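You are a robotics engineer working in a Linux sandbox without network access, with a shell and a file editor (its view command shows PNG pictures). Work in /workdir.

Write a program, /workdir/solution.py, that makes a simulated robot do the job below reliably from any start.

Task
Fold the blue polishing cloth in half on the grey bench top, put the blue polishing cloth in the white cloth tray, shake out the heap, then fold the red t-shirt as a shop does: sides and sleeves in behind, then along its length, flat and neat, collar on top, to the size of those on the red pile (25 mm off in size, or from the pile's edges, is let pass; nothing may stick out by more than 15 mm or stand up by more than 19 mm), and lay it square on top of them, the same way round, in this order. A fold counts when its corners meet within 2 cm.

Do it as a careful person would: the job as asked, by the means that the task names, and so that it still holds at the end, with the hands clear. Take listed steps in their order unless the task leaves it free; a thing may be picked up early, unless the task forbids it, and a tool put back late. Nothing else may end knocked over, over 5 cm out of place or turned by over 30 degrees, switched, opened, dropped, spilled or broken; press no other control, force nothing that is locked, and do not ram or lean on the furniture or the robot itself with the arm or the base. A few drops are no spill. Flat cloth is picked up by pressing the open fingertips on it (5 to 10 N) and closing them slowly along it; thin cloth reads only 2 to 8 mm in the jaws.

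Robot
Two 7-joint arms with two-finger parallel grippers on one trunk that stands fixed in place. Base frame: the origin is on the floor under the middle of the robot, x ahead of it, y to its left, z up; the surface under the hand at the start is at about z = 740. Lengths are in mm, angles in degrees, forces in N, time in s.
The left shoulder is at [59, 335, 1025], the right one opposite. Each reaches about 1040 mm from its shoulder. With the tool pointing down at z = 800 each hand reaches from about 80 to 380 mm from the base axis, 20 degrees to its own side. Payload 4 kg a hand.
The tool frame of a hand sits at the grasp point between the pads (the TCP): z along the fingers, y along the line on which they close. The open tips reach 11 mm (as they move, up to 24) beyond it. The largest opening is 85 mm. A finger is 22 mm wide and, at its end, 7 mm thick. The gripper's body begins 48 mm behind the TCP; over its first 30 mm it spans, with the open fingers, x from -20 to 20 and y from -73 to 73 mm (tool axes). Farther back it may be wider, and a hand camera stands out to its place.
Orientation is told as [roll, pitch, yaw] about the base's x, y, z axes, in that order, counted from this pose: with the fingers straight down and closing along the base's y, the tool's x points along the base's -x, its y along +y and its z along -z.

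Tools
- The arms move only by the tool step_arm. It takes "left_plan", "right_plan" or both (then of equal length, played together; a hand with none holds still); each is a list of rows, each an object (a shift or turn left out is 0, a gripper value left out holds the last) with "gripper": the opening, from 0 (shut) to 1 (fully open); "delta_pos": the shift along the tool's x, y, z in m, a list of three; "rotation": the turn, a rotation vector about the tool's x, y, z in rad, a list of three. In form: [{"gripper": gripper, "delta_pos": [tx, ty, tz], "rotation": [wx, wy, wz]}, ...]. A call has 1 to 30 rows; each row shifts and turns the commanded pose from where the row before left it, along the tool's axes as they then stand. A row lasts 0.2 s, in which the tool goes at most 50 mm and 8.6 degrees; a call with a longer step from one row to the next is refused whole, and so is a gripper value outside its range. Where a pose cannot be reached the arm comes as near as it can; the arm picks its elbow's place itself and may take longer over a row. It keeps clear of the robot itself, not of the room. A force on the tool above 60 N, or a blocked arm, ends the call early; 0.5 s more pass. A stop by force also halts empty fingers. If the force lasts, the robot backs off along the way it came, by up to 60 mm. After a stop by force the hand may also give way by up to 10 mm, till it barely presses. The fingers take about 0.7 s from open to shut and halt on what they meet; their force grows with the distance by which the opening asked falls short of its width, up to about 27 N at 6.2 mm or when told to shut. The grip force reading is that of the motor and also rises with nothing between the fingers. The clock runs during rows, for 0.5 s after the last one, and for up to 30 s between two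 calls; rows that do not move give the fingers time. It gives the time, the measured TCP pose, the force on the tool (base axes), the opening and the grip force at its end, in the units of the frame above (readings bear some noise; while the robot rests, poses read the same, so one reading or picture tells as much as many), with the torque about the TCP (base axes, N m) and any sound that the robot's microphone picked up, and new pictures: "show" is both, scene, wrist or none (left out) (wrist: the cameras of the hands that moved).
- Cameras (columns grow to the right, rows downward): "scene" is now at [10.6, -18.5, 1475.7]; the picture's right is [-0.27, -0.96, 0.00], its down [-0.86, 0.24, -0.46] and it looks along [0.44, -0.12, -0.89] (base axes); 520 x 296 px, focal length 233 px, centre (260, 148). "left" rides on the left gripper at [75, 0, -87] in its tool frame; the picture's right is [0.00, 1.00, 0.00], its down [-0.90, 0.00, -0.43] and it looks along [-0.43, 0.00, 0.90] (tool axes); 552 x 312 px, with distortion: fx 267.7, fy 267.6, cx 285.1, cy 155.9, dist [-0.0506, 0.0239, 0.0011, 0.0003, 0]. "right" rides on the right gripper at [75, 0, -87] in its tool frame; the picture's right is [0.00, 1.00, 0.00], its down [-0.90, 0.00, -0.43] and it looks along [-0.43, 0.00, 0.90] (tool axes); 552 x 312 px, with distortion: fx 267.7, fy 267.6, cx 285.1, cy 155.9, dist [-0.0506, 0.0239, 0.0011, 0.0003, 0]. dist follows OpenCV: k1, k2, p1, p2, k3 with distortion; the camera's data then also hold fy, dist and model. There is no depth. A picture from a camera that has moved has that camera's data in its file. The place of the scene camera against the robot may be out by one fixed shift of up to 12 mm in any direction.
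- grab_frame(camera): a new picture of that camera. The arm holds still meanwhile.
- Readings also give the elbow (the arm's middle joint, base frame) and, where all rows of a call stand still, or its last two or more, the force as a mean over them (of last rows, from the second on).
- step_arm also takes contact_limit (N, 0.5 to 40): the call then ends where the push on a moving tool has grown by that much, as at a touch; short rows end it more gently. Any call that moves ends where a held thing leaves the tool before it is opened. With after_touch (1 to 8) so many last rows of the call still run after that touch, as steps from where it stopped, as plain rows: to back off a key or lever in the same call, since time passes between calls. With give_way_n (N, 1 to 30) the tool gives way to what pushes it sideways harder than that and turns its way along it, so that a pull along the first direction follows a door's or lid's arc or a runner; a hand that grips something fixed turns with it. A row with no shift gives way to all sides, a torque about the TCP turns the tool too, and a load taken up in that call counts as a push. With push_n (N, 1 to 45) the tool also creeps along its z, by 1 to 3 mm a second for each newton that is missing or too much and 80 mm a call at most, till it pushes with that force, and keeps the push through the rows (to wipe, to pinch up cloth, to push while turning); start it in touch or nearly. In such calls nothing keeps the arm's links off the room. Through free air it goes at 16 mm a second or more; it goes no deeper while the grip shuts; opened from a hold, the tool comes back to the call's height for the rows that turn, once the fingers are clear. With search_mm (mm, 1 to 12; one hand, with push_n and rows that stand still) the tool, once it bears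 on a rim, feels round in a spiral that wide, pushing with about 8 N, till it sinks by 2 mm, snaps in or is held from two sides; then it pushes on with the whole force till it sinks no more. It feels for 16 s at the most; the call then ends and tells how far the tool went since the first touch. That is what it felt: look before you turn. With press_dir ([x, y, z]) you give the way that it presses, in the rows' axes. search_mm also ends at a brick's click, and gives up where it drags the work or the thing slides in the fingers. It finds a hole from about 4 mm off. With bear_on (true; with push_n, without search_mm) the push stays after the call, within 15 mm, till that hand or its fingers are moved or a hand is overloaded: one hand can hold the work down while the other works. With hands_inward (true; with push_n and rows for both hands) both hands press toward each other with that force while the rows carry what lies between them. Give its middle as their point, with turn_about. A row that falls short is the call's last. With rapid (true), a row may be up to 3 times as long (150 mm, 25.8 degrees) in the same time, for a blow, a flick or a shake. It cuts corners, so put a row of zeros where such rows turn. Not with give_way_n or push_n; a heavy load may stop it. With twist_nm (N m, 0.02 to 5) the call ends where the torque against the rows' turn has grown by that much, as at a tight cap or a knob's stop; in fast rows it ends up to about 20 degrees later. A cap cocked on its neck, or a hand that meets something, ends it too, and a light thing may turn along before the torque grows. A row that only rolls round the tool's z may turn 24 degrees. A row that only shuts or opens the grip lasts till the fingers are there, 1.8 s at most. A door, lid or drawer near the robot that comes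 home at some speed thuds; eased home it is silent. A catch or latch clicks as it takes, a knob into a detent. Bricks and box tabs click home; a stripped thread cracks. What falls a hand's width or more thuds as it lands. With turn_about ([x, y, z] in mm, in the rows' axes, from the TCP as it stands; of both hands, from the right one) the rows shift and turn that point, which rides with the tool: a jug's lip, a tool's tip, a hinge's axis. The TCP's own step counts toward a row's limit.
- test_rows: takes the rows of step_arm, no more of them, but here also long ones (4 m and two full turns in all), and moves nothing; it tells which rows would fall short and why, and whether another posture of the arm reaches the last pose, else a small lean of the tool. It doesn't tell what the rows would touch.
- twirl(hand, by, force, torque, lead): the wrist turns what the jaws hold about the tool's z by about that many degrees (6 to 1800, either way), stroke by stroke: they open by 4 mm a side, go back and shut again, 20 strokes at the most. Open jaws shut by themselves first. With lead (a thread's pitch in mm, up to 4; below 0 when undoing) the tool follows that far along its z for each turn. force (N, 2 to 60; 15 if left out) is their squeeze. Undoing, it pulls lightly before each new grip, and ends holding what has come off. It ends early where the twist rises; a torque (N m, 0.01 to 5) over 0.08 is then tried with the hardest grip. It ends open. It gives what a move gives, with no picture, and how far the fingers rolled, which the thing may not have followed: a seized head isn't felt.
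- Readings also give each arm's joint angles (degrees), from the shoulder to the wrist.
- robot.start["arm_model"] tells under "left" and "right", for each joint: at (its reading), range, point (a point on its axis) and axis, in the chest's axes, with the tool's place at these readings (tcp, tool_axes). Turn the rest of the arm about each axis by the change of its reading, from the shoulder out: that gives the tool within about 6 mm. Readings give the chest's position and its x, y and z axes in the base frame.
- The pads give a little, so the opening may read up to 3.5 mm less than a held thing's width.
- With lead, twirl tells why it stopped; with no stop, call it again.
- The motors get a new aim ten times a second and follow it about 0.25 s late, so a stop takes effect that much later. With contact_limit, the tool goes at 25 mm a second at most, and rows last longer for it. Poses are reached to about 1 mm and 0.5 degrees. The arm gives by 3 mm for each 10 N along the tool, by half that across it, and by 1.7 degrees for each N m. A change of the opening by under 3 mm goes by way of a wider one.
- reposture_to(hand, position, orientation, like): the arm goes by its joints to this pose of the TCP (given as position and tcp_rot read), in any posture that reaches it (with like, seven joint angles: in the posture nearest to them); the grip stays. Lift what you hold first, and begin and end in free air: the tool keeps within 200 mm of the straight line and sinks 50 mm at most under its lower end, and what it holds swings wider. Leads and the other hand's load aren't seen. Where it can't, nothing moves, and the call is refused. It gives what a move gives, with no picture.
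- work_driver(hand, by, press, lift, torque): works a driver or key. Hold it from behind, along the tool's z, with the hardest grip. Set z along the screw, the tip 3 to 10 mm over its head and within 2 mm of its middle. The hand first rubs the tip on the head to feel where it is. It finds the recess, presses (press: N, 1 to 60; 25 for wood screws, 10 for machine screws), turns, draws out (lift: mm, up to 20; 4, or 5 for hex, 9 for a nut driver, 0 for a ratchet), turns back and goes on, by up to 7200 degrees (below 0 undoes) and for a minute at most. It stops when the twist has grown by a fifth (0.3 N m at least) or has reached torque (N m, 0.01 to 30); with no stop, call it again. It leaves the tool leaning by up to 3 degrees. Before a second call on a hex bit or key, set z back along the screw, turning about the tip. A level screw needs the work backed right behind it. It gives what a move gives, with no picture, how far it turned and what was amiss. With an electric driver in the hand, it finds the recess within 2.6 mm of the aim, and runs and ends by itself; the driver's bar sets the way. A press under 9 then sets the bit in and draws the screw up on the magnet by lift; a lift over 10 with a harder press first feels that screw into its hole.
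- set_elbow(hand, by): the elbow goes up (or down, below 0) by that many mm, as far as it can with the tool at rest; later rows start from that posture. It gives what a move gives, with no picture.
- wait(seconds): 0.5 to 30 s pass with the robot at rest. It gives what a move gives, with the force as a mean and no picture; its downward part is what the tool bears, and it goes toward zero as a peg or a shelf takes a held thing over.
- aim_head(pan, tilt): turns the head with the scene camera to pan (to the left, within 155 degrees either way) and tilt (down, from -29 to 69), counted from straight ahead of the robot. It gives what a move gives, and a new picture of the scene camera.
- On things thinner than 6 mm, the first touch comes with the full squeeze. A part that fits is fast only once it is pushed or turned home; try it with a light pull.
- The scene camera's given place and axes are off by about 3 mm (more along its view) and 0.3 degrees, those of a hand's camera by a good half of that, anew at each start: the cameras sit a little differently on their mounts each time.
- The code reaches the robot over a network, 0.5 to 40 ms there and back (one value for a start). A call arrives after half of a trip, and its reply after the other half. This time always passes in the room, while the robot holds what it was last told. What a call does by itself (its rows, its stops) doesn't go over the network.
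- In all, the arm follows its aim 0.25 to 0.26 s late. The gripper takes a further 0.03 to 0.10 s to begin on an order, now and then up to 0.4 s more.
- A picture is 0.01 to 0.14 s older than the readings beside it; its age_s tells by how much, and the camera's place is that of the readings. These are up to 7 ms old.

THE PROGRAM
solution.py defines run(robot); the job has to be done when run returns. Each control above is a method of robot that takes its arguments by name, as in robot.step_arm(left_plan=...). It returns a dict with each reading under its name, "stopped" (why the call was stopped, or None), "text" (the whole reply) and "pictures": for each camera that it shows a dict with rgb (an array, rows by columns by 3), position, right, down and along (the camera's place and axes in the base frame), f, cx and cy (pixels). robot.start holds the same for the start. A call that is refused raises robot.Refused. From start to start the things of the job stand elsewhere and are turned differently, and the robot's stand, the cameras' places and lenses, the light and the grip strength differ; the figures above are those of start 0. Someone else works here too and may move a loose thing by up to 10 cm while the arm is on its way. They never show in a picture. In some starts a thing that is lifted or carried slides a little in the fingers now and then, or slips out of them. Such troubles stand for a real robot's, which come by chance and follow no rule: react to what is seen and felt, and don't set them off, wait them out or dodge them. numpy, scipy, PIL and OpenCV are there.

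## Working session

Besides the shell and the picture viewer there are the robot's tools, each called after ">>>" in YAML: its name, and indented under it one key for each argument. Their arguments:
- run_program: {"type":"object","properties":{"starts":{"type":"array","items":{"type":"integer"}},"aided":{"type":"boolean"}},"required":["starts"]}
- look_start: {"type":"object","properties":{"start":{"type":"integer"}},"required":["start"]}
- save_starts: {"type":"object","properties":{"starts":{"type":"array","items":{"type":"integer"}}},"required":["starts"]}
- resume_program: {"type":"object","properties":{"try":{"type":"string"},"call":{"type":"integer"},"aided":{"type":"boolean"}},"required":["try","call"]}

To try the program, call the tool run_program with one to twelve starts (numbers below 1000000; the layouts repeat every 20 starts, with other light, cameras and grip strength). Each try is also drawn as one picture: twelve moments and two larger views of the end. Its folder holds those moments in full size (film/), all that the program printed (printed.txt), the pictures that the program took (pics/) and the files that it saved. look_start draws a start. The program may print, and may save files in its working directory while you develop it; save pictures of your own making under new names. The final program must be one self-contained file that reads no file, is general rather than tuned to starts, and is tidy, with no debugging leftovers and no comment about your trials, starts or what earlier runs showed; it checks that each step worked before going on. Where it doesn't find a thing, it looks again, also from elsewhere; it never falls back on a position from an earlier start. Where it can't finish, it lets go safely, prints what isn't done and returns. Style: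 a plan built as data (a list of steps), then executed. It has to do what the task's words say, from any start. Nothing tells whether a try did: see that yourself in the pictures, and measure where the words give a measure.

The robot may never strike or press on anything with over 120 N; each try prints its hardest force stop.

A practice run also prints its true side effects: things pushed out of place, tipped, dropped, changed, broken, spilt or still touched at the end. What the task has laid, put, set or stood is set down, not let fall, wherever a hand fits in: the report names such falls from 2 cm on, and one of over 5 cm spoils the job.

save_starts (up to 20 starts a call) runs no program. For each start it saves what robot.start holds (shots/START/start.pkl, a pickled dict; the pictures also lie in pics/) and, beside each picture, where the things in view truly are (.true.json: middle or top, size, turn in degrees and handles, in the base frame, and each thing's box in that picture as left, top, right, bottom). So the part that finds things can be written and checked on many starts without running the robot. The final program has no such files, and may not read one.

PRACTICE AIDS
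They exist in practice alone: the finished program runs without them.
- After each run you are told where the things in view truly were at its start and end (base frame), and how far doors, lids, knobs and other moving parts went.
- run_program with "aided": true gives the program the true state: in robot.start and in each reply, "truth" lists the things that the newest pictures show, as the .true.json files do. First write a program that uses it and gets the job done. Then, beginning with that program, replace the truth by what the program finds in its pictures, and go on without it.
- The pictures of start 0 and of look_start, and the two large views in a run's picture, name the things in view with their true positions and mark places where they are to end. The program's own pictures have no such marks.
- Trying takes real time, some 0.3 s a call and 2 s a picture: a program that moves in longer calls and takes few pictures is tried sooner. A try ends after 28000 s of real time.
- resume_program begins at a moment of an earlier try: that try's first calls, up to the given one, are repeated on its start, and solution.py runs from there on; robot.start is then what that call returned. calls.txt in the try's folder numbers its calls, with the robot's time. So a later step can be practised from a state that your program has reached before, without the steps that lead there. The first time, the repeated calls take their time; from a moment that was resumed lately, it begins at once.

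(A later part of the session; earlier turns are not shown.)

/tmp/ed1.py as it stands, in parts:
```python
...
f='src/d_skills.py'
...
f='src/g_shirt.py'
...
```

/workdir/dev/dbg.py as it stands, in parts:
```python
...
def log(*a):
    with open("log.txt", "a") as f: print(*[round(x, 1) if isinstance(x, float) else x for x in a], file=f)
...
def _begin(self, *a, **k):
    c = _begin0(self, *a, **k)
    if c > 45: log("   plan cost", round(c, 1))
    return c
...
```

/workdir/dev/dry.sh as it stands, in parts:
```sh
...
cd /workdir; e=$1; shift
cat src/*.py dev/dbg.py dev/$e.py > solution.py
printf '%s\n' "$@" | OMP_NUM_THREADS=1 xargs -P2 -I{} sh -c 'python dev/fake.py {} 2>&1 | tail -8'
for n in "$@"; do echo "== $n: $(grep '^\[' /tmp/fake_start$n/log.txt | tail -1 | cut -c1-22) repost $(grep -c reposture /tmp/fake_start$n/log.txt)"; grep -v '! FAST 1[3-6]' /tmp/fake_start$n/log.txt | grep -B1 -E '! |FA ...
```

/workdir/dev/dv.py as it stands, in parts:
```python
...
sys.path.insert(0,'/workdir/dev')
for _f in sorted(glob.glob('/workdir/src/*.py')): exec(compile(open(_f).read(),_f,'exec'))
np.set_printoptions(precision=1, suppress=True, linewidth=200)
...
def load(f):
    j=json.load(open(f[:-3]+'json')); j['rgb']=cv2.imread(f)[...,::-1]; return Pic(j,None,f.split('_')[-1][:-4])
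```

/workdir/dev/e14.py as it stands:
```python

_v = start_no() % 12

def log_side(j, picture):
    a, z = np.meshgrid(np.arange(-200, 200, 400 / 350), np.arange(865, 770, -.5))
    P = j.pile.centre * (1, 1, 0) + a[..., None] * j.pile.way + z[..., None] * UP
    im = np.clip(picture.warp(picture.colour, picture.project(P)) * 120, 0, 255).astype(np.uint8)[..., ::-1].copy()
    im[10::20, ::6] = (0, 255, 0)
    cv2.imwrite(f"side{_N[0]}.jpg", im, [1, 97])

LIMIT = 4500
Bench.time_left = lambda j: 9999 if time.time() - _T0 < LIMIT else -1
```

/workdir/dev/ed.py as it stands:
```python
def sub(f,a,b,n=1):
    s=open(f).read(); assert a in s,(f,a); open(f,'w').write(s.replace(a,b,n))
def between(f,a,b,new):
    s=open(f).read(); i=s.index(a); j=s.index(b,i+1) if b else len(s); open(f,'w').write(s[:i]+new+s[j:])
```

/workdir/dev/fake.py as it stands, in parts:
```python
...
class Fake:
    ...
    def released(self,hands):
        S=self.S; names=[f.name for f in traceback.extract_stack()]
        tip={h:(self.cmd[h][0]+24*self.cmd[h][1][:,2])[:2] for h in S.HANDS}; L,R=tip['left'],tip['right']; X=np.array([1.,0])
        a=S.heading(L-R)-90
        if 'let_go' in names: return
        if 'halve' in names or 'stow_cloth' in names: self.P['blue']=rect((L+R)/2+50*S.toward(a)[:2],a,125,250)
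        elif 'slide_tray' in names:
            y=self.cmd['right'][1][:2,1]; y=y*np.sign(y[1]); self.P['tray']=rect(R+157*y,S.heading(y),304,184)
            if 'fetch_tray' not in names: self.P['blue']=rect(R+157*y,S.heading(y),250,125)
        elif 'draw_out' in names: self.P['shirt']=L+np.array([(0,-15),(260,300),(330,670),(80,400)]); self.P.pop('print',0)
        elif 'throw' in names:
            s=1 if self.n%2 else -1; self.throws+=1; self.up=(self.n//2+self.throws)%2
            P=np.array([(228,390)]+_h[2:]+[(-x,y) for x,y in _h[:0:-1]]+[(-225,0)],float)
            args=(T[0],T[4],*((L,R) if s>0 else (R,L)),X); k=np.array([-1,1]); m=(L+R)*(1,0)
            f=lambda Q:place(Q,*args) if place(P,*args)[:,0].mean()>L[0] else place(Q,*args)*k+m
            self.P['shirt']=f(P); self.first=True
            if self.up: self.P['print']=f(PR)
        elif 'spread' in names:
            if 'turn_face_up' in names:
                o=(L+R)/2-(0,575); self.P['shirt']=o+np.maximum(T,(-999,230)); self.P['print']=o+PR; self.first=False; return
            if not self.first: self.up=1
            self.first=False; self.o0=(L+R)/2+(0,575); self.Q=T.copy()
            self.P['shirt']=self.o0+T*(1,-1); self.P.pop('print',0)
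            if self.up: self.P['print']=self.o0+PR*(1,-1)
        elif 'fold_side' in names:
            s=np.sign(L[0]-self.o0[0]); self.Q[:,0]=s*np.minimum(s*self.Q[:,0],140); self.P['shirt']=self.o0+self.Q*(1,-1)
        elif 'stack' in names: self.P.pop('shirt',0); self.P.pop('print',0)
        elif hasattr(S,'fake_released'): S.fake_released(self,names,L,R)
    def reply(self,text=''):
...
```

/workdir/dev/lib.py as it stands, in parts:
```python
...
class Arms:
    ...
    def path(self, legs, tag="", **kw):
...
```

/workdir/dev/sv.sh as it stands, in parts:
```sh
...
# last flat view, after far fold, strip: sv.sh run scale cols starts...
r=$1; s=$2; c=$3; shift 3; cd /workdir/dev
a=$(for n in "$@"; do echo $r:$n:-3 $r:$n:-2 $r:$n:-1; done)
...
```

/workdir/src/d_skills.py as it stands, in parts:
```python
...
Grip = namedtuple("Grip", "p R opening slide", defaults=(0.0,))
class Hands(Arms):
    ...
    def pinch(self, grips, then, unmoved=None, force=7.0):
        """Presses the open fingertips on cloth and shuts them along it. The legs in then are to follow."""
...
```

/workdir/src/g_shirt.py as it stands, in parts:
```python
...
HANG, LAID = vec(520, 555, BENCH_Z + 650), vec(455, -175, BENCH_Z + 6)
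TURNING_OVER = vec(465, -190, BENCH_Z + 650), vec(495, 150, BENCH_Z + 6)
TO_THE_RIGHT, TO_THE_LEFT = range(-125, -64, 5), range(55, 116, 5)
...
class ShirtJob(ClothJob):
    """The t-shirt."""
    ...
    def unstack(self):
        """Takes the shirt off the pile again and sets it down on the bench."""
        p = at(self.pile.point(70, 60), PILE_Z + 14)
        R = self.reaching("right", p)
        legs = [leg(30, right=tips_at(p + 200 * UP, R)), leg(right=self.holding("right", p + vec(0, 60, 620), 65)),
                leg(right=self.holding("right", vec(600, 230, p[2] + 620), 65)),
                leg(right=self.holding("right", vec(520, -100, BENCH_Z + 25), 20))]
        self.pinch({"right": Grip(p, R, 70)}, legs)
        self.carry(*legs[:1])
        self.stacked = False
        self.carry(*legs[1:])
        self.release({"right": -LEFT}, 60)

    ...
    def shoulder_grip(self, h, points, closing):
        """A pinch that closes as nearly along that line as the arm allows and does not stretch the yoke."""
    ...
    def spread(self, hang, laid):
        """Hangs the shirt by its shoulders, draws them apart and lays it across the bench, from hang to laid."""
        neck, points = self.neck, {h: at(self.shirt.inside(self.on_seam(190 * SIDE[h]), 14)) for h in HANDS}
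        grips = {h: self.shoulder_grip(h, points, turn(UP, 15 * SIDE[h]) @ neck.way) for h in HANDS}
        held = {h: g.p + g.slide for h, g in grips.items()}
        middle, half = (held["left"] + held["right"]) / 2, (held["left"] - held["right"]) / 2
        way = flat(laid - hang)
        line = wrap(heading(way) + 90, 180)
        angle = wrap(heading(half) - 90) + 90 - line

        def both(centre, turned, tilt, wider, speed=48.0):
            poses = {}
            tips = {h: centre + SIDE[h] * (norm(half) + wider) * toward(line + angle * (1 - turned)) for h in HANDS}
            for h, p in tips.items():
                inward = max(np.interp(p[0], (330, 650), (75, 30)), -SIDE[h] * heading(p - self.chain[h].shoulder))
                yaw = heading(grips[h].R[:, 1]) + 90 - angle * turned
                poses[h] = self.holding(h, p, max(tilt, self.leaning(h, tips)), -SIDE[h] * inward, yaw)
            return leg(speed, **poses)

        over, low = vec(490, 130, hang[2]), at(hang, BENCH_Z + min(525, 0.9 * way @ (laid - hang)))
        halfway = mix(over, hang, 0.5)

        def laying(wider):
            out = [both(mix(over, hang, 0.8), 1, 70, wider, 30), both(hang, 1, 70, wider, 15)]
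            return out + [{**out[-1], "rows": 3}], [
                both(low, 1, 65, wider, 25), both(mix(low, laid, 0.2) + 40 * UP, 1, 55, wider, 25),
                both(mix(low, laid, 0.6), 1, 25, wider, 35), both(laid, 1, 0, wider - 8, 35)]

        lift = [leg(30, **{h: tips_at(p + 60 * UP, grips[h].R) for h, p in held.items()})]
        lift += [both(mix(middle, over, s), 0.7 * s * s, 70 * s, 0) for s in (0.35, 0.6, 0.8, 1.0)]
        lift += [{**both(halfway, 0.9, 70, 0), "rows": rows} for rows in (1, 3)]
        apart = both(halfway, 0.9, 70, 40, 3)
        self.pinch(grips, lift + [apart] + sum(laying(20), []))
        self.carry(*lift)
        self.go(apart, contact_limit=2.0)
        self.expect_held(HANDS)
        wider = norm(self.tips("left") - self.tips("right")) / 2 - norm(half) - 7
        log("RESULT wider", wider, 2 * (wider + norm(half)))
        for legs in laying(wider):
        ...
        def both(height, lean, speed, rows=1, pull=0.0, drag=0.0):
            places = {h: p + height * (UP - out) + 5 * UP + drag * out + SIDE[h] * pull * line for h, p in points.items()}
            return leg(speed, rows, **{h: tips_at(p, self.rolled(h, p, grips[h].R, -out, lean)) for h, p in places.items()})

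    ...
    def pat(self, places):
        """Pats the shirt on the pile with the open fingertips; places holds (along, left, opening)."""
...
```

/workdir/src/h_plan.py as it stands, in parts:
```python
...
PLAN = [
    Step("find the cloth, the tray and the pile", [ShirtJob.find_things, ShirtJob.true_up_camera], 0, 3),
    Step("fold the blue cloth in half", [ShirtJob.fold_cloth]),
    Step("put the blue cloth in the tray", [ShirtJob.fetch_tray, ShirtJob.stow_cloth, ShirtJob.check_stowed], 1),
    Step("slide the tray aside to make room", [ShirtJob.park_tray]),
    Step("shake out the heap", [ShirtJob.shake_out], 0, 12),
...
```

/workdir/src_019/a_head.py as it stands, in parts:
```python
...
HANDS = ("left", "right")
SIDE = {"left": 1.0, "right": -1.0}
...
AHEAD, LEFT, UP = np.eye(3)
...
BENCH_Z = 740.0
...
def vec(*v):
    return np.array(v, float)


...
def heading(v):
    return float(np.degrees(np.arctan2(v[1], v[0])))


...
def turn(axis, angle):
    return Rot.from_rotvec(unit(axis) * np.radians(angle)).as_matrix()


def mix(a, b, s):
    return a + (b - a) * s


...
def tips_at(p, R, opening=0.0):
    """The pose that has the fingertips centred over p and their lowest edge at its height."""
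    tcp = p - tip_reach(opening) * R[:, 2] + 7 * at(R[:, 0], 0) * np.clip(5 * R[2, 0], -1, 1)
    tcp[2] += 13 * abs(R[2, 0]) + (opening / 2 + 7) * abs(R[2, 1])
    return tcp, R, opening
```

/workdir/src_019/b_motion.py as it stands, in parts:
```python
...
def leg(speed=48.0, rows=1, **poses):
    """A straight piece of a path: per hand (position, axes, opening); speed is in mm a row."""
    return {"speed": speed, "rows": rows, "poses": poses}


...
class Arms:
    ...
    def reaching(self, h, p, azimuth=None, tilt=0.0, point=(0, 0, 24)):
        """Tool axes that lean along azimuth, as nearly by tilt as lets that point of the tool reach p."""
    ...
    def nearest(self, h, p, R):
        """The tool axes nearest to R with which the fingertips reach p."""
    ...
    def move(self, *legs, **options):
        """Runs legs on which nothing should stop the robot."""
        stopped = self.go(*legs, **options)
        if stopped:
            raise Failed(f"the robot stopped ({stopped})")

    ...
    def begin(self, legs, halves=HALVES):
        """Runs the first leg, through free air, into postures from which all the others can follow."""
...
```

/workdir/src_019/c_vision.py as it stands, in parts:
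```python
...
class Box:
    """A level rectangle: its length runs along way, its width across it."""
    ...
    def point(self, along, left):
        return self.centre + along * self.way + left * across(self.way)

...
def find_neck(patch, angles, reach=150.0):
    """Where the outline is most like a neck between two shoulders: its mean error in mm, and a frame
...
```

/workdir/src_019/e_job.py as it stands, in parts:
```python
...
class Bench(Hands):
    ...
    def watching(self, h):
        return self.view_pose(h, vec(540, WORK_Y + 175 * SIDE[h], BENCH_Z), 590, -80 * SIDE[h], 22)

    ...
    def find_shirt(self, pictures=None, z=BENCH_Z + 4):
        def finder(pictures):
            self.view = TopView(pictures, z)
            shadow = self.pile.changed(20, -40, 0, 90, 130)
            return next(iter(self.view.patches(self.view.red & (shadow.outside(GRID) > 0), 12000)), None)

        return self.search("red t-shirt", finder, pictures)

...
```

```bash
cd /workdir; python -c "
import pickle; s=pickle.load(open('shots/0/start.pkl','rb')); print(s['arm_model']['left']['range'])"; for n in 102 103; do sed -n '/STEP lay_flat/,/STEP fold_far/p' runs/019_start$n/log.txt | grep -E 'spread|!' | head -12 | sed 's/ F\[[^]]*\]//g; s/ o[0-9.]* / /g; s/ [0-9]*s t=/ /' | cut -c1-160; done; grep -h '^    ! ' runs/01[89]_start*/log.txt | sed -E 's/[0-9.]+/N/g' | cut -c1-150 | sort | uniq -c | sort -rn | head
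```

```text
[[-175.0, 175.0], [-126.0, 126.0], [-175.0, 175.0], [2.0, 145.0], [-175.0, 175.0], [-117.0, 117.0], [-175.0, 175.0]]
[273 627.5] spread/pinch 4 | l [508,395,776] j[-21,43,-19,104,22,37,-158] | r [747,127,780] j[26,73,0,36,-26,50,53]
[274 628.6] spread/pinch 3 | l [509,394,764] j[-18,43,-15,105,19,34,-155] | r [746,126,766] j[26,74,-1,37,-26,48,54]
[277 639.0] spread/carry 30 | l [641,348,1409] j[-72,19,-71,66,-28,52,-11] | r [332,228,1411] j[45,5,-12,72,-25,37,-96]
[278 641.2] spread/carry 5 | l [653,381,1411] j[-70,23,-69,62,-25,54,-5] | r [331,296,1412] j[54,13,-10,62,-14,37,-114]
[279 642.8] lay_flat/spread 14 | l [661,382,1412] j[-67,24,-68,60,-23,54,-6] | r [324,295,1411] j[55,13,-10,62,-13,37,-116] 
    ! stopped in row 5 (left hand): the force on the tool changed by as much as was asked; the commanded pose now lies on the row's line, as far along as the to
[280 646.3] spread/carry 15 | l [669,555,1411] j[-63,40,-64,33,-16,74,12] | r [340,549,1404] j[71,47,-2,36,-7,-2,-133]
[281 653.6] spread/carry 30 | l [631,-49,864] j[23,50,-20,70,22,45,-57] | r [303,-28,867] j[19,20,-26,132,-19,11,-94]
[282 655.2] spread/carry 5 | l [617,-181,769] j[37,70,-18,41,20,59,-60] | r [299,-157,770] j[30,31,-3,138,-9,9,-94]
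[283 657.7] spread/release 9 | l [626,-197,933] j[37,59,-21,36,20,67,-59] | r [293,-174,930] j[30,3,0,128,-4,46,-97]
[140 308.3] spread/pinch 4 | l [501,406,777] j[-23,42,-19,105,22,36,-156] | r [742,130,780] j[27,72,0,39,-25,48,53]
[141 309.5] spread/pinch 3 | l [500,405,764] j[-22,44,-18,106,22,34,-157] | r [743,131,767] j[27,73,-1,38,-25,47,53]
[145 320.2] spread/carry 30 | l [646,349,1410] j[-72,23,-77,65,-19,51,-18] | r [327,231,1410] j[46,5,-12,72,-24,37,-97]
[146 321.8] spread/carry 5 | l [658,383,1410] j[-70,26,-76,61,-15,53,-11] | r [326,303,1411] j[55,14,-10,61,-14,37,-114]
[147 323.6] lay_flat/spread 14 | l [671,386,1410] j[-66,28,-74,58,-14,54,-12] | r [316,300,1410] j[57,12,-9,63,-12,36,-116] 
    ! stopped in row 7 (right hand): the force on the tool changed by as much as was asked; the commanded pose now lies on the row's line, as far along as the t
[148 327.2] spread/carry 15 | l [678,554,1410] j[-63,43,-72,33,-9,72,10] | r [330,548,1404] j[73,47,3,28,-7,14,-138]
[149 334.0] spread/carry 30 | l [637,-51,866] j[21,51,-25,69,27,46,-60] | r [293,-32,865] j[21,19,-25,133,-19,11,-96]
[150 335.5] spread/carry 5 | l [622,-186,774] j[36,70,-22,41,25,58,-62] | r [289,-158,770] j[32,30,-3,138,-8,9,-96]
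[151 338.6] spread/release 9 | l [628,-200,936] j[36,59,-25,37,25,66,-62] | r [283,-178,929] j[32,3,1,128,-4,46,-98]
     80     ! stopped in row N (right hand): the force on the tool changed by as much as was asked; the commanded pose now lies on the row's line, as far alon
     38     ! stopped in row N (left hand): the force on the tool changed by as much as was asked; the commanded pose now lies on the row's line, as far along
      8     ! left short: row N (row N: joint N at its end ; short by N mm and N degrees)
      3     ! stopped in row N (left hand): the held thing left the tool; the commanded pose is now the measured one
      1     ! stopped in row N (left hand): the force on the tool passed its limit at N N (the readings are from after the stop); the commanded pose is now th
      1     ! left short: row N (row N: the arm is stretched; short by N mm and N degrees)
```

```bash
cd /workdir; cat > /tmp/p.py <<'E'
import sys; sys.path.insert(0,'/workdir/dev')
from ed import *
g='src/g_shirt.py'
sub(g,'''        lift += [both(mix(middle, over, s), 0.7 * s * s, 70 * s, 0) for s in (0.35, 0.6, 0.8, 1.0)]
''','''        lift += [both(mix(middle, over, s), max(0.7 * s * s, 1 - mix(180, 40, s) / max(angle, 1)), 70 * s, 0)
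                 for s in (0.35, 0.6, 0.8, 1.0)]
''')
sub('dev/dbg.py','if c > 45: log("   plan cost"','if c > float(os.environ.get("COST", 45)): log("   plan cost"')
sub('dev/fake.py',"elif 'stack' in names: self.P.pop('shirt',0); self.P.pop('print',0)","elif 'stack' in names: self.P.pop('shirt',0); self.P.pop('print',0)\n        elif 'unstack' in names: raise SystemExit")
E
python /tmp/p.py; COST=0 LINES_MAX=0 dev/dry.sh e14 2 3;  for n in 2 3; do sed -n '/STEP turn_face/,/STEP fold_far/p' /tmp/fake_start$n/log.txt | grep -E 'cost|spread/carry|spread/pinch|STEP|!' | head -34 | sed 's/ F\[[^]]*\]//g; s/ o[0-9.]* / /g; s/ [0-9]*s t=/ /' | cut -c1-160; done; grep -h -B1 'left short' runs/01[89]_start*/log.txt | cut -c1-130 | sed 's/ F\[[^]]*\]//g' | head -12
```

```text
Could not pat it flat and see that it lies neat and square: the t-shirt does not lie neat and square on the pile.
Could not pat it flat and see that it lies neat and square: the t-shirt does not lie neat and square on the pile.
== 2: [214 20s t=502.7] unst repost 18
== 3: [206 20s t=459.0] unst repost 16
STEP turn_face_up 114
   plan cost 14.5
[118 250.5] spread/pinch 4 | l [528,402,776] j[-13,43,-6,100,7,37,38] | r [764,112,779] j[19,74,-21,38,-3,44,47]
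[119 251.6] spread/pinch 3 | l [528,402,762] j[-13,44,-6,101,7,36,38] | r [764,112,766] j[19,75,-22,38,-3,43,47]
[122 261.1] spread/carry 30 | l [634,38,1410] j[-12,10,-46,69,10,34,120] | r [298,-65,1411] j[9,-20,7,92,-63,82,-60]
[123 262.4] spread/carry 4 | l [636,11,1411] j[-4,12,-43,66,19,35,115] | r [293,-74,1411] j[8,-20,9,92,-63,84,-63]
[125 268.8] spread/carry 13 | l [660,-190,1410] j[28,34,-38,34,35,46,116] | r [248,-190,1412] j[9,-24,30,91,-62,104,-70]
[126 275.3] spread/carry 30 | l [691,47,852] j[6,57,-39,66,39,53,123] | r [276,70,853] j[12,42,-59,135,-53,-27,-65]
[127 276.6] spread/carry 4 | l [695,132,770] j[5,69,-37,49,37,71,136] | r [288,156,773] j[19,71,-58,130,-25,-52,-73]
   plan cost 7.6
STEP lay_flat 134
   plan cost 34.1
[136 296.5] spread/pinch 4 | l [310,159,776] j[15,34,-25,132,41,21,-90] | r [675,159,779] j[43,71,-12,39,37,58,114]
[137 297.4] spread/pinch 2 | l [309,159,762] j[18,36,-22,133,43,18,-93] | r [676,160,766] j[43,73,-12,38,37,57,113]
[140 306.9] spread/carry 30 | l [624,251,1407] j[-60,43,-122,74,57,54,88] | r [339,4,1412] j[-11,-14,-17,88,-68,75,23]
[141 310.0] spread/carry 13 | l [668,401,1410] j[-59,53,-127,57,59,68,129] | r [328,278,1409] j[27,15,-47,65,3,35,-59]
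[143 318.4] spread/carry 23 | l [718,551,1408] j[-55,62,-133,35,60,71,172] | r [302,558,1378] j[79,72,29,21,-22,-48,-93]
[144 324.9] spread/carry 30 | l [704,278,1124] j[-44,59,-105,78,71,68,127] | r [278,289,1120] j[41,22,-39,91,27,24,-102] 
    ! MISS right 6
[145 329.0] spread/carry 18 | l [663,-187,773] j[25,83,-75,39,82,67,106] | r [248,-154,770] j[29,33,-22,138,42,20,-99]
   plan cost 10.1
STEP fold_far_side 151
STEP turn_face_up 106
   plan cost 14.2
[110 199.3] spread/pinch 4 | l [763,69,779] j[34,70,20,40,0,61,-63] | r [526,-209,776] j[14,43,0,99,0,38,20]
[111 200.4] spread/pinch 3 | l [763,69,765] j[34,71,20,41,0,59,-63] | r [526,-209,762] j[14,45,0,99,0,36,20]
[114 209.9] spread/carry 30 | l [644,-17,1412] j[22,12,-11,63,5,35,-21] | r [290,-53,1405] j[2,-20,2,93,-66,82,-19]
[116 216.1] spread/carry 12 | l [666,-193,1411] j[37,31,-11,36,10,41,-26] | r [243,-192,1405] j[4,-23,29,93,-63,106,-17]
[117 222.6] spread/carry 30 | l [698,72,826] j[15,56,-15,60,14,54,-11] | r [275,94,823] j[17,49,-55,135,-39,-35,-24]
[118 223.7] spread/carry 3 | l [702,132,770] j[12,66,-14,47,14,68,-5] | r [283,152,768] j[21,68,-54,130,-23,-51,-27]
   plan cost 7.8
STEP lay_flat 125
   plan cost 33.5
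[127 241.4] spread/pinch 4 | l [310,157,776] j[15,34,-27,132,42,22,-92] | r [675,157,779] j[43,71,-12,39,37,57,113]
[128 242.3] spread/pinch 2 | l [309,157,762] j[17,36,-23,133,45,19,-95] | r [676,158,766] j[43,72,-12,39,37,57,113]
[131 251.8] spread/carry 30 | l [624,251,1407] j[-59,44,-123,74,59,55,86] | r [339,4,1412] j[-12,-14,-17,88,-68,75,23]
[132 254.9] spread/carry 13 | l [668,401,1410] j[-58,54,-128,57,61,68,128] | r [327,278,1409] j[26,15,-48,65,3,35,-59]
[134 263.3] spread/carry 23 | l [719,551,1409] j[-55,62,-135,35,62,72,171] | r [302,558,1378] j[79,72,29,21,-22,-49,-93]
[135 269.8] spread/carry 30 | l [704,278,1124] j[-43,61,-107,78,73,69,126] | r [278,289,1120] j[41,22,-39,91,27,24,-102] 
    ! MISS right 5
[136 273.9] spread/carry 18 | l [663,-187,773] j[25,84,-77,39,84,68,106] | r [248,-155,770] j[29,33,-22,138,42,20,-99]
   plan cost 10.0
STEP fold_far_side 142
[293 3642s t=731.5] stack/carry 25 | l [642,-524,1165] o4.7 j[56,80,6,1,3,7,-97] | r [605,-639,1181] F[1.8,3.3,-
    ! left short: row 24 (row 24: joint 4 at its end ; short by 9.0 mm and 2.0 degrees)
--
[295 3649s t=732.3] stack/carry 30 | l [641,-525,1165] o4.7 j[56,80,5,1,2,6,-95] | r [605,-641,1180] F[1.4,3.8,-
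    ! left short: row 1 (row 1: joint 4 at its end ; short by 4.0 mm and 1.0 degrees)
--
[179 650s t=374.0] lay_by_tip/carry 16 | l [832,220,959] o3.5 j[8,71,2,1,-1,92,-3] 
    ! left short: row 6 (row 6: joint 4 at its end ; short by 9.0 mm and 0.0 degrees)
--
[540 2439s t=1126.9] lay_by_tip/carry 18 | l [774,218,909] o3.6 j[16,77,-68,1,86,102,-86] 
    ! left short: row 5 (row 5: joint 4 at its end ; short by 22.0 mm and 0.0 degrees)
--
```

```bash
cd /workdir; cat > dev/k3.py <<'E'
import sys,os,importlib.util,numpy as np
sys.path.insert(0,'/workdir/dev'); import fake
os.makedirs('/tmp/k3',exist_ok=True); os.chdir('/tmp/k3')
src=''.join(open('/workdir/src/'+f).read() for f in sorted(os.listdir('/workdir/src')) if f.endswith('.py'))
import types
def trial(name,subs,xy,ang=0):
    s=src
    for a,b in subs: assert a in s,a; s=s.replace(a,b)
    S=types.ModuleType('S'); S.log=lambda *a:None; exec(s,S.__dict__)
    r=fake.Fake(S,2); j=S.ShirtJob(r); j.pile=S.Box(S.vec(450,-570,784),S.AHEAD,360,274); r.P.pop('tray'); r.P.pop('blue')
    M=S.turn(S.UP,ang)[:2,:2].T
    r.P['shirt']=(np.maximum(fake.T,(-999,230))-(0,575))@M+xy
    j.shirt=j.find_shirt(); _,j.neck=S.find_neck(j.shirt,S.TO_THE_LEFT); r.first=False
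    b=j.begin; out=[]
    j.begin=lambda *a:out.append(round(b(*a)))
    st=r.step_arm; Q=[]
    def step(**k):
        x=st(**k); Q.append([x['left_joint angles'],x['right_joint angles']])
        if x['text']!='t:': out.append(x['text'].replace('\n',' '))
        return x
    r.step_arm=step; j.spread(S.HANG,S.LAID); Q=np.array(Q)[2:].round().astype(int)
    print(name,xy,ang,out,*[' '.join(f'{a}:{b}' for a,b in zip(Q[:,i].min(0),Q[:,i].max(0)))+' |' for i in (0,1)])
for xy in ((495,150),(525,80),(550,60)):
    trial('base',[],xy,-5)
    trial('c+45',[('turn(UP, 15 * SIDE[h])','turn(UP, 30+15 * SIDE[h])')],xy,-5)
    trial('c-15',[('turn(UP, 15 * SIDE[h])','turn(UP, -30+15 * SIDE[h])')],xy,-5)
    trial('tilt',[(', 70 * s, 0)',', 70 * s*s, 0)')],xy,-5)
    trial('over',[('vec(490, 130, hang[2])','vec(530, 100, hang[2])')],xy,-5)
E
python dev/k3.py
```

```text
Traceback (most recent call last):
  File "/workdir/dev/k3.py", line 24, in <module>
    trial('base',[],xy,-5)
    ~~~~~^^^^^^^^^^^^^^^^^
  File "/workdir/dev/k3.py", line 13, in trial
    j.shirt=j.find_shirt(); _,j.neck=S.find_neck(j.shirt,S.TO_THE_LEFT); r.first=False
            ~~~~~~~~~~~~^^
  File "<string>", line 962, in find_shirt
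  File "<string>", line 903, in search
  File "<string>", line 890, in overview
  File "<string>", line 686, in look
  File "<string>", line 675, in snap
  File "<string>", line 294, in call
  File "/workdir/dev/fake.py", line 99, in grab_frame
    T4=self.P['tray']; rim=np.c_[rect(T4.mean(0),self.S.heading(T4[0]-T4[3]),318,198),[765]*4]; q=(rim-d['position'])@(K@A).T
       ~~~~~~^^^^^^^^
KeyError: 'tray'
```

```bash
cd /workdir; sed -i "s/ r.P.pop('tray');/ r.P['tray']=r.P['tray']+(400,-800);/" dev/k3.py; python dev/k3.py
```

```text
base (495, 150) -5 [36, 'MISS right 5'] -51:27 43:89 -149:-48 36:134 -115:-81 -84:-34 -113:169 | 11:77 -5:72 -35:17 21:138 -49:29 -49:59 -91:115 |
c+45 (495, 150) -5 [20, 'MISS right 8 FAST 14'] -59:26 34:84 -136:-23 34:134 -135:-96 -75:-18 -121:144 | 11:75 -11:71 -33:8 20:138 -58:21 -49:61 -71:141 |
c-15 (495, 150) -5 [193, 'GAP 5', 'GAP -75', 'MISS right 5 GAP -79', 'GAP 11', 'GAP 20'] -25:67 10:79 45:78 38:136 66:120 -93:-30 -130:58 | 10:77 -9:72 -36:17 21:138 -55:29 -49:59 -89:115 |
tilt (495, 150) -5 [36, 'MISS right 5'] -51:27 43:89 -150:-48 36:134 -115:-80 -85:-34 -113:169 | 22:75 -9:72 -25:6 20:138 -53:24 -50:59 -88:115 |
over (495, 150) -5 [37, 'MISS right 5'] -52:27 43:88 -147:-48 36:134 -115:-83 -82:-34 -113:169 | 7:76 -10:72 -38:12 20:138 -57:24 -50:59 -89:115 |
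base (525, 80) -5 [34, 'MISS right 5'] -51:26 47:88 -148:-48 36:122 -122:-81 -83:-39 -107:168 | 11:78 -5:72 -35:20 21:138 -49:30 -49:60 -100:112 |
c+45 (525, 80) -5 [20, 'MISS right 8'] -52:26 47:88 -148:-48 34:122 -122:-82 -83:-39 -137:142 | 12:75 -5:71 -34:10 21:138 -48:23 -50:60 -72:151 |
c-15 (525, 80) -5 [217, 'GAP 9', 'GAP -75', 'MISS right 5 GAP -79', 'GAP 20', 'GAP 24'] -26:70 9:78 42:74 38:124 68:129 -92:-34 -149:57 | 9:78 -9:72 -35:20 20:138 -56:30 -49:60 -99:112 |
tilt (525, 80) -5 [35, 'MISS right 5'] -51:27 47:88 -149:-48 36:122 -122:-81 -84:-39 -107:168 | 23:76 -9:72 -25:7 20:138 -53:21 -50:60 -97:112 |
over (525, 80) -5 [35, 'MISS right 5'] -52:26 47:88 -146:-48 36:122 -122:-83 -81:-39 -107:169 | 8:77 -7:72 -38:15 20:138 -52:23 -49:60 -99:112 |
base (550, 60) -5 [32, 'MISS right 5'] -49:27 59:91 -155:-67 36:115 -111:-73 -91:-60 -113:168 | 10:77 -9:72 -36:18 21:138 -56:30 -49:59 -91:128 |
c+45 (550, 60) -5 [20, 'MISS right 8 FAST 14'] -53:26 49:88 -147:-48 34:116 -124:-84 -82:-42 -132:142 | 10:75 -8:71 -35:10 20:138 -55:23 -49:56 -72:153 |
c-15 (550, 60) -5 [249, 'GAP 17', 'GAP -72', 'MISS right 5 GAP -75'] -27:68 8:77 41:66 38:118 72:133 -91:-37 -154:57 | 9:77 -9:71 -36:18 21:138 -56:30 -49:59 -89:128 |
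tilt (550, 60) -5 [32, 'MISS right 5'] -48:27 59:91 -157:-67 36:115 -111:-71 -92:-60 -113:168 | 22:76 -9:71 -25:6 20:138 -53:17 -50:59 -88:128 |
over (550, 60) -5 [33, 'MISS right 5'] -49:27 57:90 -153:-67 36:115 -111:-75 -89:-60 -113:168 | 7:77 -10:71 -38:13 21:138 -57:22 -50:59 -89:128 |
```

```bash
cd /workdir; cat > /tmp/p.py <<'E'
import sys; sys.path.insert(0,'/workdir/dev')
from ed import *
g='src/g_shirt.py'
sub(g,'''        grips = {h: self.shoulder_grip(h, points, turn(UP, 15 * SIDE[h]) @ neck.way) for h in HANDS}
''','''        # With the collar to the left, the left wrist needs a lead to get through the half turn.
        skew = {"left": 45 if heading(neck.way) > 60 else 15, "right": -15}
        grips = {h: self.shoulder_grip(h, points, turn(UP, skew[h]) @ neck.way) for h in HANDS}
''')
sub(g,'vec(465, -190, BENCH_Z + 650), vec(495, 150, BENCH_Z + 6)','vec(480, -190, BENCH_Z + 650), vec(510, 130, BENCH_Z + 6)')
between('dev/k3.py','for xy in ((495',None,'''for a in (-25,-15,-5,5,15):
    trial('base',[],(510,130),a)
''')
E
python /tmp/p.py; python dev/k3.py
cat >> dev/e14.py <<'E'
def check(j):
    for f in (j.check_square, j.check_flat):
        try: f()
        except Failed as e: pass
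def X(j):
    rows = np.linspace(10, j.pile.length / 2 - 35, 5)
    j.pat([(a, 90, 22) for a in rows] + [(a, 25, 28) for a in rows[::-1]] + [(a, -65, 50) for a in rows])
def Y(j):
    pile = j.pile
    R = j.reaching("right", pile.centre, heading(pile.way))
    def over(a, l, height, speed=48.0):
        p = pile.point(a, l) + height * UP
        return leg(speed, right=tips_at(p, j.nearest("right", p, R), 30))
    a = pile.length / 2 - 42
    places = [(a, 103, 11, 2), (a, -103, 9, 0)]
    j.begin([leg(left=j.watching("left"), **over(a, 103, 160)["poses"])] + [over(a, l, 15) for a, l, _, _ in places])
    for a, l, da, dl in places:
        j.move(over(a, l, 62), over(a, l, 16, 17))
        j.move(over(a + da, l + dl, 16, 4))
        j.move(over(a + da, l + dl, 62, 25))
    j.move(over(a, l, 160))
PLAN[9] = PLAN[9]._replace(actions=[ShirtJob.smooth_packet, check, [X, Y][_v % 2], check, [Y, X][_v % 2], ShirtJob.check_square, ShirtJob.check_flat])
E
sed -i "s/elif 'unstack' in names: raise SystemExit/elif 'unstack' in names: self.P['shirt']=np.array([(370,-60),(600,-120),(500,-250),(380,-280)],float); self.S.ShirtJob.check_square=lambda j:None; self.S.PLAN[9]=self.S.PLAN[9]._replace(actions=[])/" dev/fake.py
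LINES_MAX=12 dev/dry.sh e14 3 6 9 11
```

```text
base (510, 130) -25 [17, 'MISS right 7'] -62:26 35:82 -130:-26 34:132 45:78 20:73 -90:145 | 14:75 -1:72 -34:10 20:138 -40:23 -49:66 -81:119 |
base (510, 130) -15 [17, 'MISS right 7'] -61:26 35:83 -132:-25 34:131 43:80 20:74 -104:144 | 12:75 -5:72 -34:9 20:138 -48:22 -49:62 -81:125 |
base (510, 130) -5 [20, 'MISS right 6'] -52:26 44:88 -148:-49 34:129 -118:-82 -83:-36 -139:140 | 12:76 -5:72 -34:12 19:138 -48:24 -49:57 -91:116 |
base (510, 130) 5 [24, 'MISS right 6'] -61:26 36:83 -134:-24 34:126 -143:-98 -74:-23 -127:143 | 11:76 -11:72 -33:11 19:138 -59:24 -49:61 -90:124 |
base (510, 130) 15 [41] -60:26 39:83 -134:-24 34:122 -145:-98 -75:-26 -137:142 | -63:80 9:82 -134:37 20:138 -29:91 -48:69 -119:104 |
Could not pat it flat and see that it lies neat and square: the t-shirt does not lie neat and square on the pile.
The job is done.
Could not pat it flat and see that it lies neat and square: the t-shirt does not lie neat and square on the pile.
The job is done.
Could not pat it flat and see that it lies neat and square: the t-shirt does not lie neat and square on the pile.
The job is done.
Could not pat it flat and see that it lies neat and square: the t-shirt does not lie neat and square on the pile.
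The job is done.
== 3: [351 31s t=812.1] clos repost 28
[135] spread/carry 30 | l [695,231,1082] j[-37,59,-101,80,73,69,91] | r [278,240,1079] j[46,16,-25,102,4,17,-82] 
    ! MISS right 6
   see v166_pile [442,-611,784] 3.0 308 261
   plan cost parts 16.8 28.4 gap 84.3 13 45 shelf (-30, 8) (-155, 4)
[169] pinch/begin 1 | l [550,85,888] j[1,76,-84,44,-127,-110,128] | r [367,83,889] j[34,45,-56,102,73,70,-120]
   plan cost 45.2
STEP smooth_packet 178
   plan cost parts 11.8 37.9 gap 184.1 0 36 shelf (-59, 6) (-169, 35)
[181] pat/begin 1 | l [502,467,1176] j[-64,56,-103,53,-150,-108,65] | r [304,-530,963] j[-79,11,-46,115,9,58,32]
   plan cost 49.7
RESULT packet off [ 6. -5.  4. -4.] size [-10.  -8.] out 0.7 neck 6.7 [164.  -9.] top None
RESULT FAILED check_square the t-shirt does not lie neat and square on the pile
== 6: [364 31s t=896.3] clos repost 36
[62] stow_cloth/release 15 | l [421,317,937] j[69,7,73,131,-17,29,-73] | r [418,122,938] j[67,33,2,90,35,49,3] 
    ! FAST 20
[142] spread/carry 30 | l [695,231,1082] j[-38,59,-100,80,72,68,92] | r [278,241,1079] j[47,16,-24,102,2,17,-80] 
    ! MISS right 6
STEP smooth_packet 185
   plan cost parts 11.8 37.3 gap 174.3 0 36 shelf (-48, 6) (-130, 35)
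[188] pat/begin 1 | l [502,467,1176] j[-64,56,-103,53,-150,-108,65] | r [353,-537,963] j[-56,14,-25,108,7,59,38]
   plan cost 49.0
RESULT packet off [ 5. -4.  4. -4.] size [-9. -8.] out 0.6 neck 6.4 [165.  27.] top None
RESULT FAILED check_square the t-shirt does not lie neat and square on the pile
[295] spread/carry 30 | l [691,179,1043] j[-26,42,-66,79,44,51,-51] | r [272,197,1043] j[35,16,-35,110,11,13,-145] 
    ! MISS right 4
== 9: [345 31s t=764.9] clos repost 21
[116] spread/carry 30 | l [702,275,1124] j[-43,37,-68,78,26,45,-1] | r [275,290,1119] j[41,22,-38,91,27,24,-110] 
    ! MISS right 5
RESULT packet off [ 5. -4.  4. -4.] size [-9. -8.] out 0.5 neck 6.6 [165. -15.] top None
RESULT FAILED check_square the t-shirt does not lie neat and square on the pile
[277] spread/carry 30 | l [695,231,1082] j[-38,56,-96,80,68,64,93] | r [278,240,1079] j[46,16,-25,102,4,17,-82] 
    ! MISS right 5
== 11: [352 31s t=816.4] clos repost 26
[141] spread/carry 30 | l [694,231,1082] j[-37,59,-101,80,73,69,91] | r [279,241,1079] j[46,17,-25,102,3,17,-81] 
    ! MISS right 6
RESULT packet off [ 6. -4.  4. -4.] size [-10.  -8.] out 0.6 neck 6.6 [165.  23.] top None
RESULT FAILED check_square the t-shirt does not lie neat and square on the pile
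[284] spread/carry 30 | l [702,275,1124] j[-43,36,-67,78,25,44,0] | r [276,290,1119] j[41,22,-38,91,27,24,-110] 
    ! MISS right 5
```

```bash
cd /workdir; cat > /tmp/p.py <<'E'
import sys; sys.path.insert(0,'/workdir/dev')
from ed import *
g='src/g_shirt.py'
sub(g,'''        self.pinch({"right": Grip(p, R, 70)}, legs)
''','''        self.begin([leg(left=self.watching("left"))], self.HALVES[:1])
        self.pinch({"right": Grip(p, R, 70)}, legs)
''')
sub(g,'vec(600, 230, p[2] + 620)','vec(620, 200, p[2] + 620)')
E
python /tmp/p.py; LINES_MAX=30 dev/dry.sh e14 1 4 | grep -v spread | grep -v 'MISS right [4-6]'
```

```text
Could not pat it flat and see that it lies neat and square: the t-shirt does not lie neat and square on the pile.
The job is done.
Could not pat it flat and see that it lies neat and square: the t-shirt does not lie neat and square on the pile.
The job is done.
== 1: [366 30s t=862.6] clos repost 36
[60] stow_cloth/release 15 | l [421,317,937] j[68,7,73,131,-17,29,-73] | r [418,122,938] j[63,33,-4,90,39,51,1] 
    ! FAST 20
RESULT packet off [ 5. -4.  4. -4.] size [-9. -8.] out 0.7 neck 6.6 [165. -29.] top None
RESULT FAILED check_square the t-shirt does not lie neat and square on the pile
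== 4: [354 30s t=820.4] clos repost 25
[60] stow_cloth/release 15 | l [421,317,937] j[69,7,73,131,-17,29,-73] | r [418,122,938] j[63,33,-4,90,39,51,1] 
    ! FAST 20
RESULT packet off [ 5. -4.  4. -4.] size [-10.  -8.] out 0.7 neck 6.6 [165.   8.] top None
RESULT FAILED check_square the t-shirt does not lie neat and square on the pile
```

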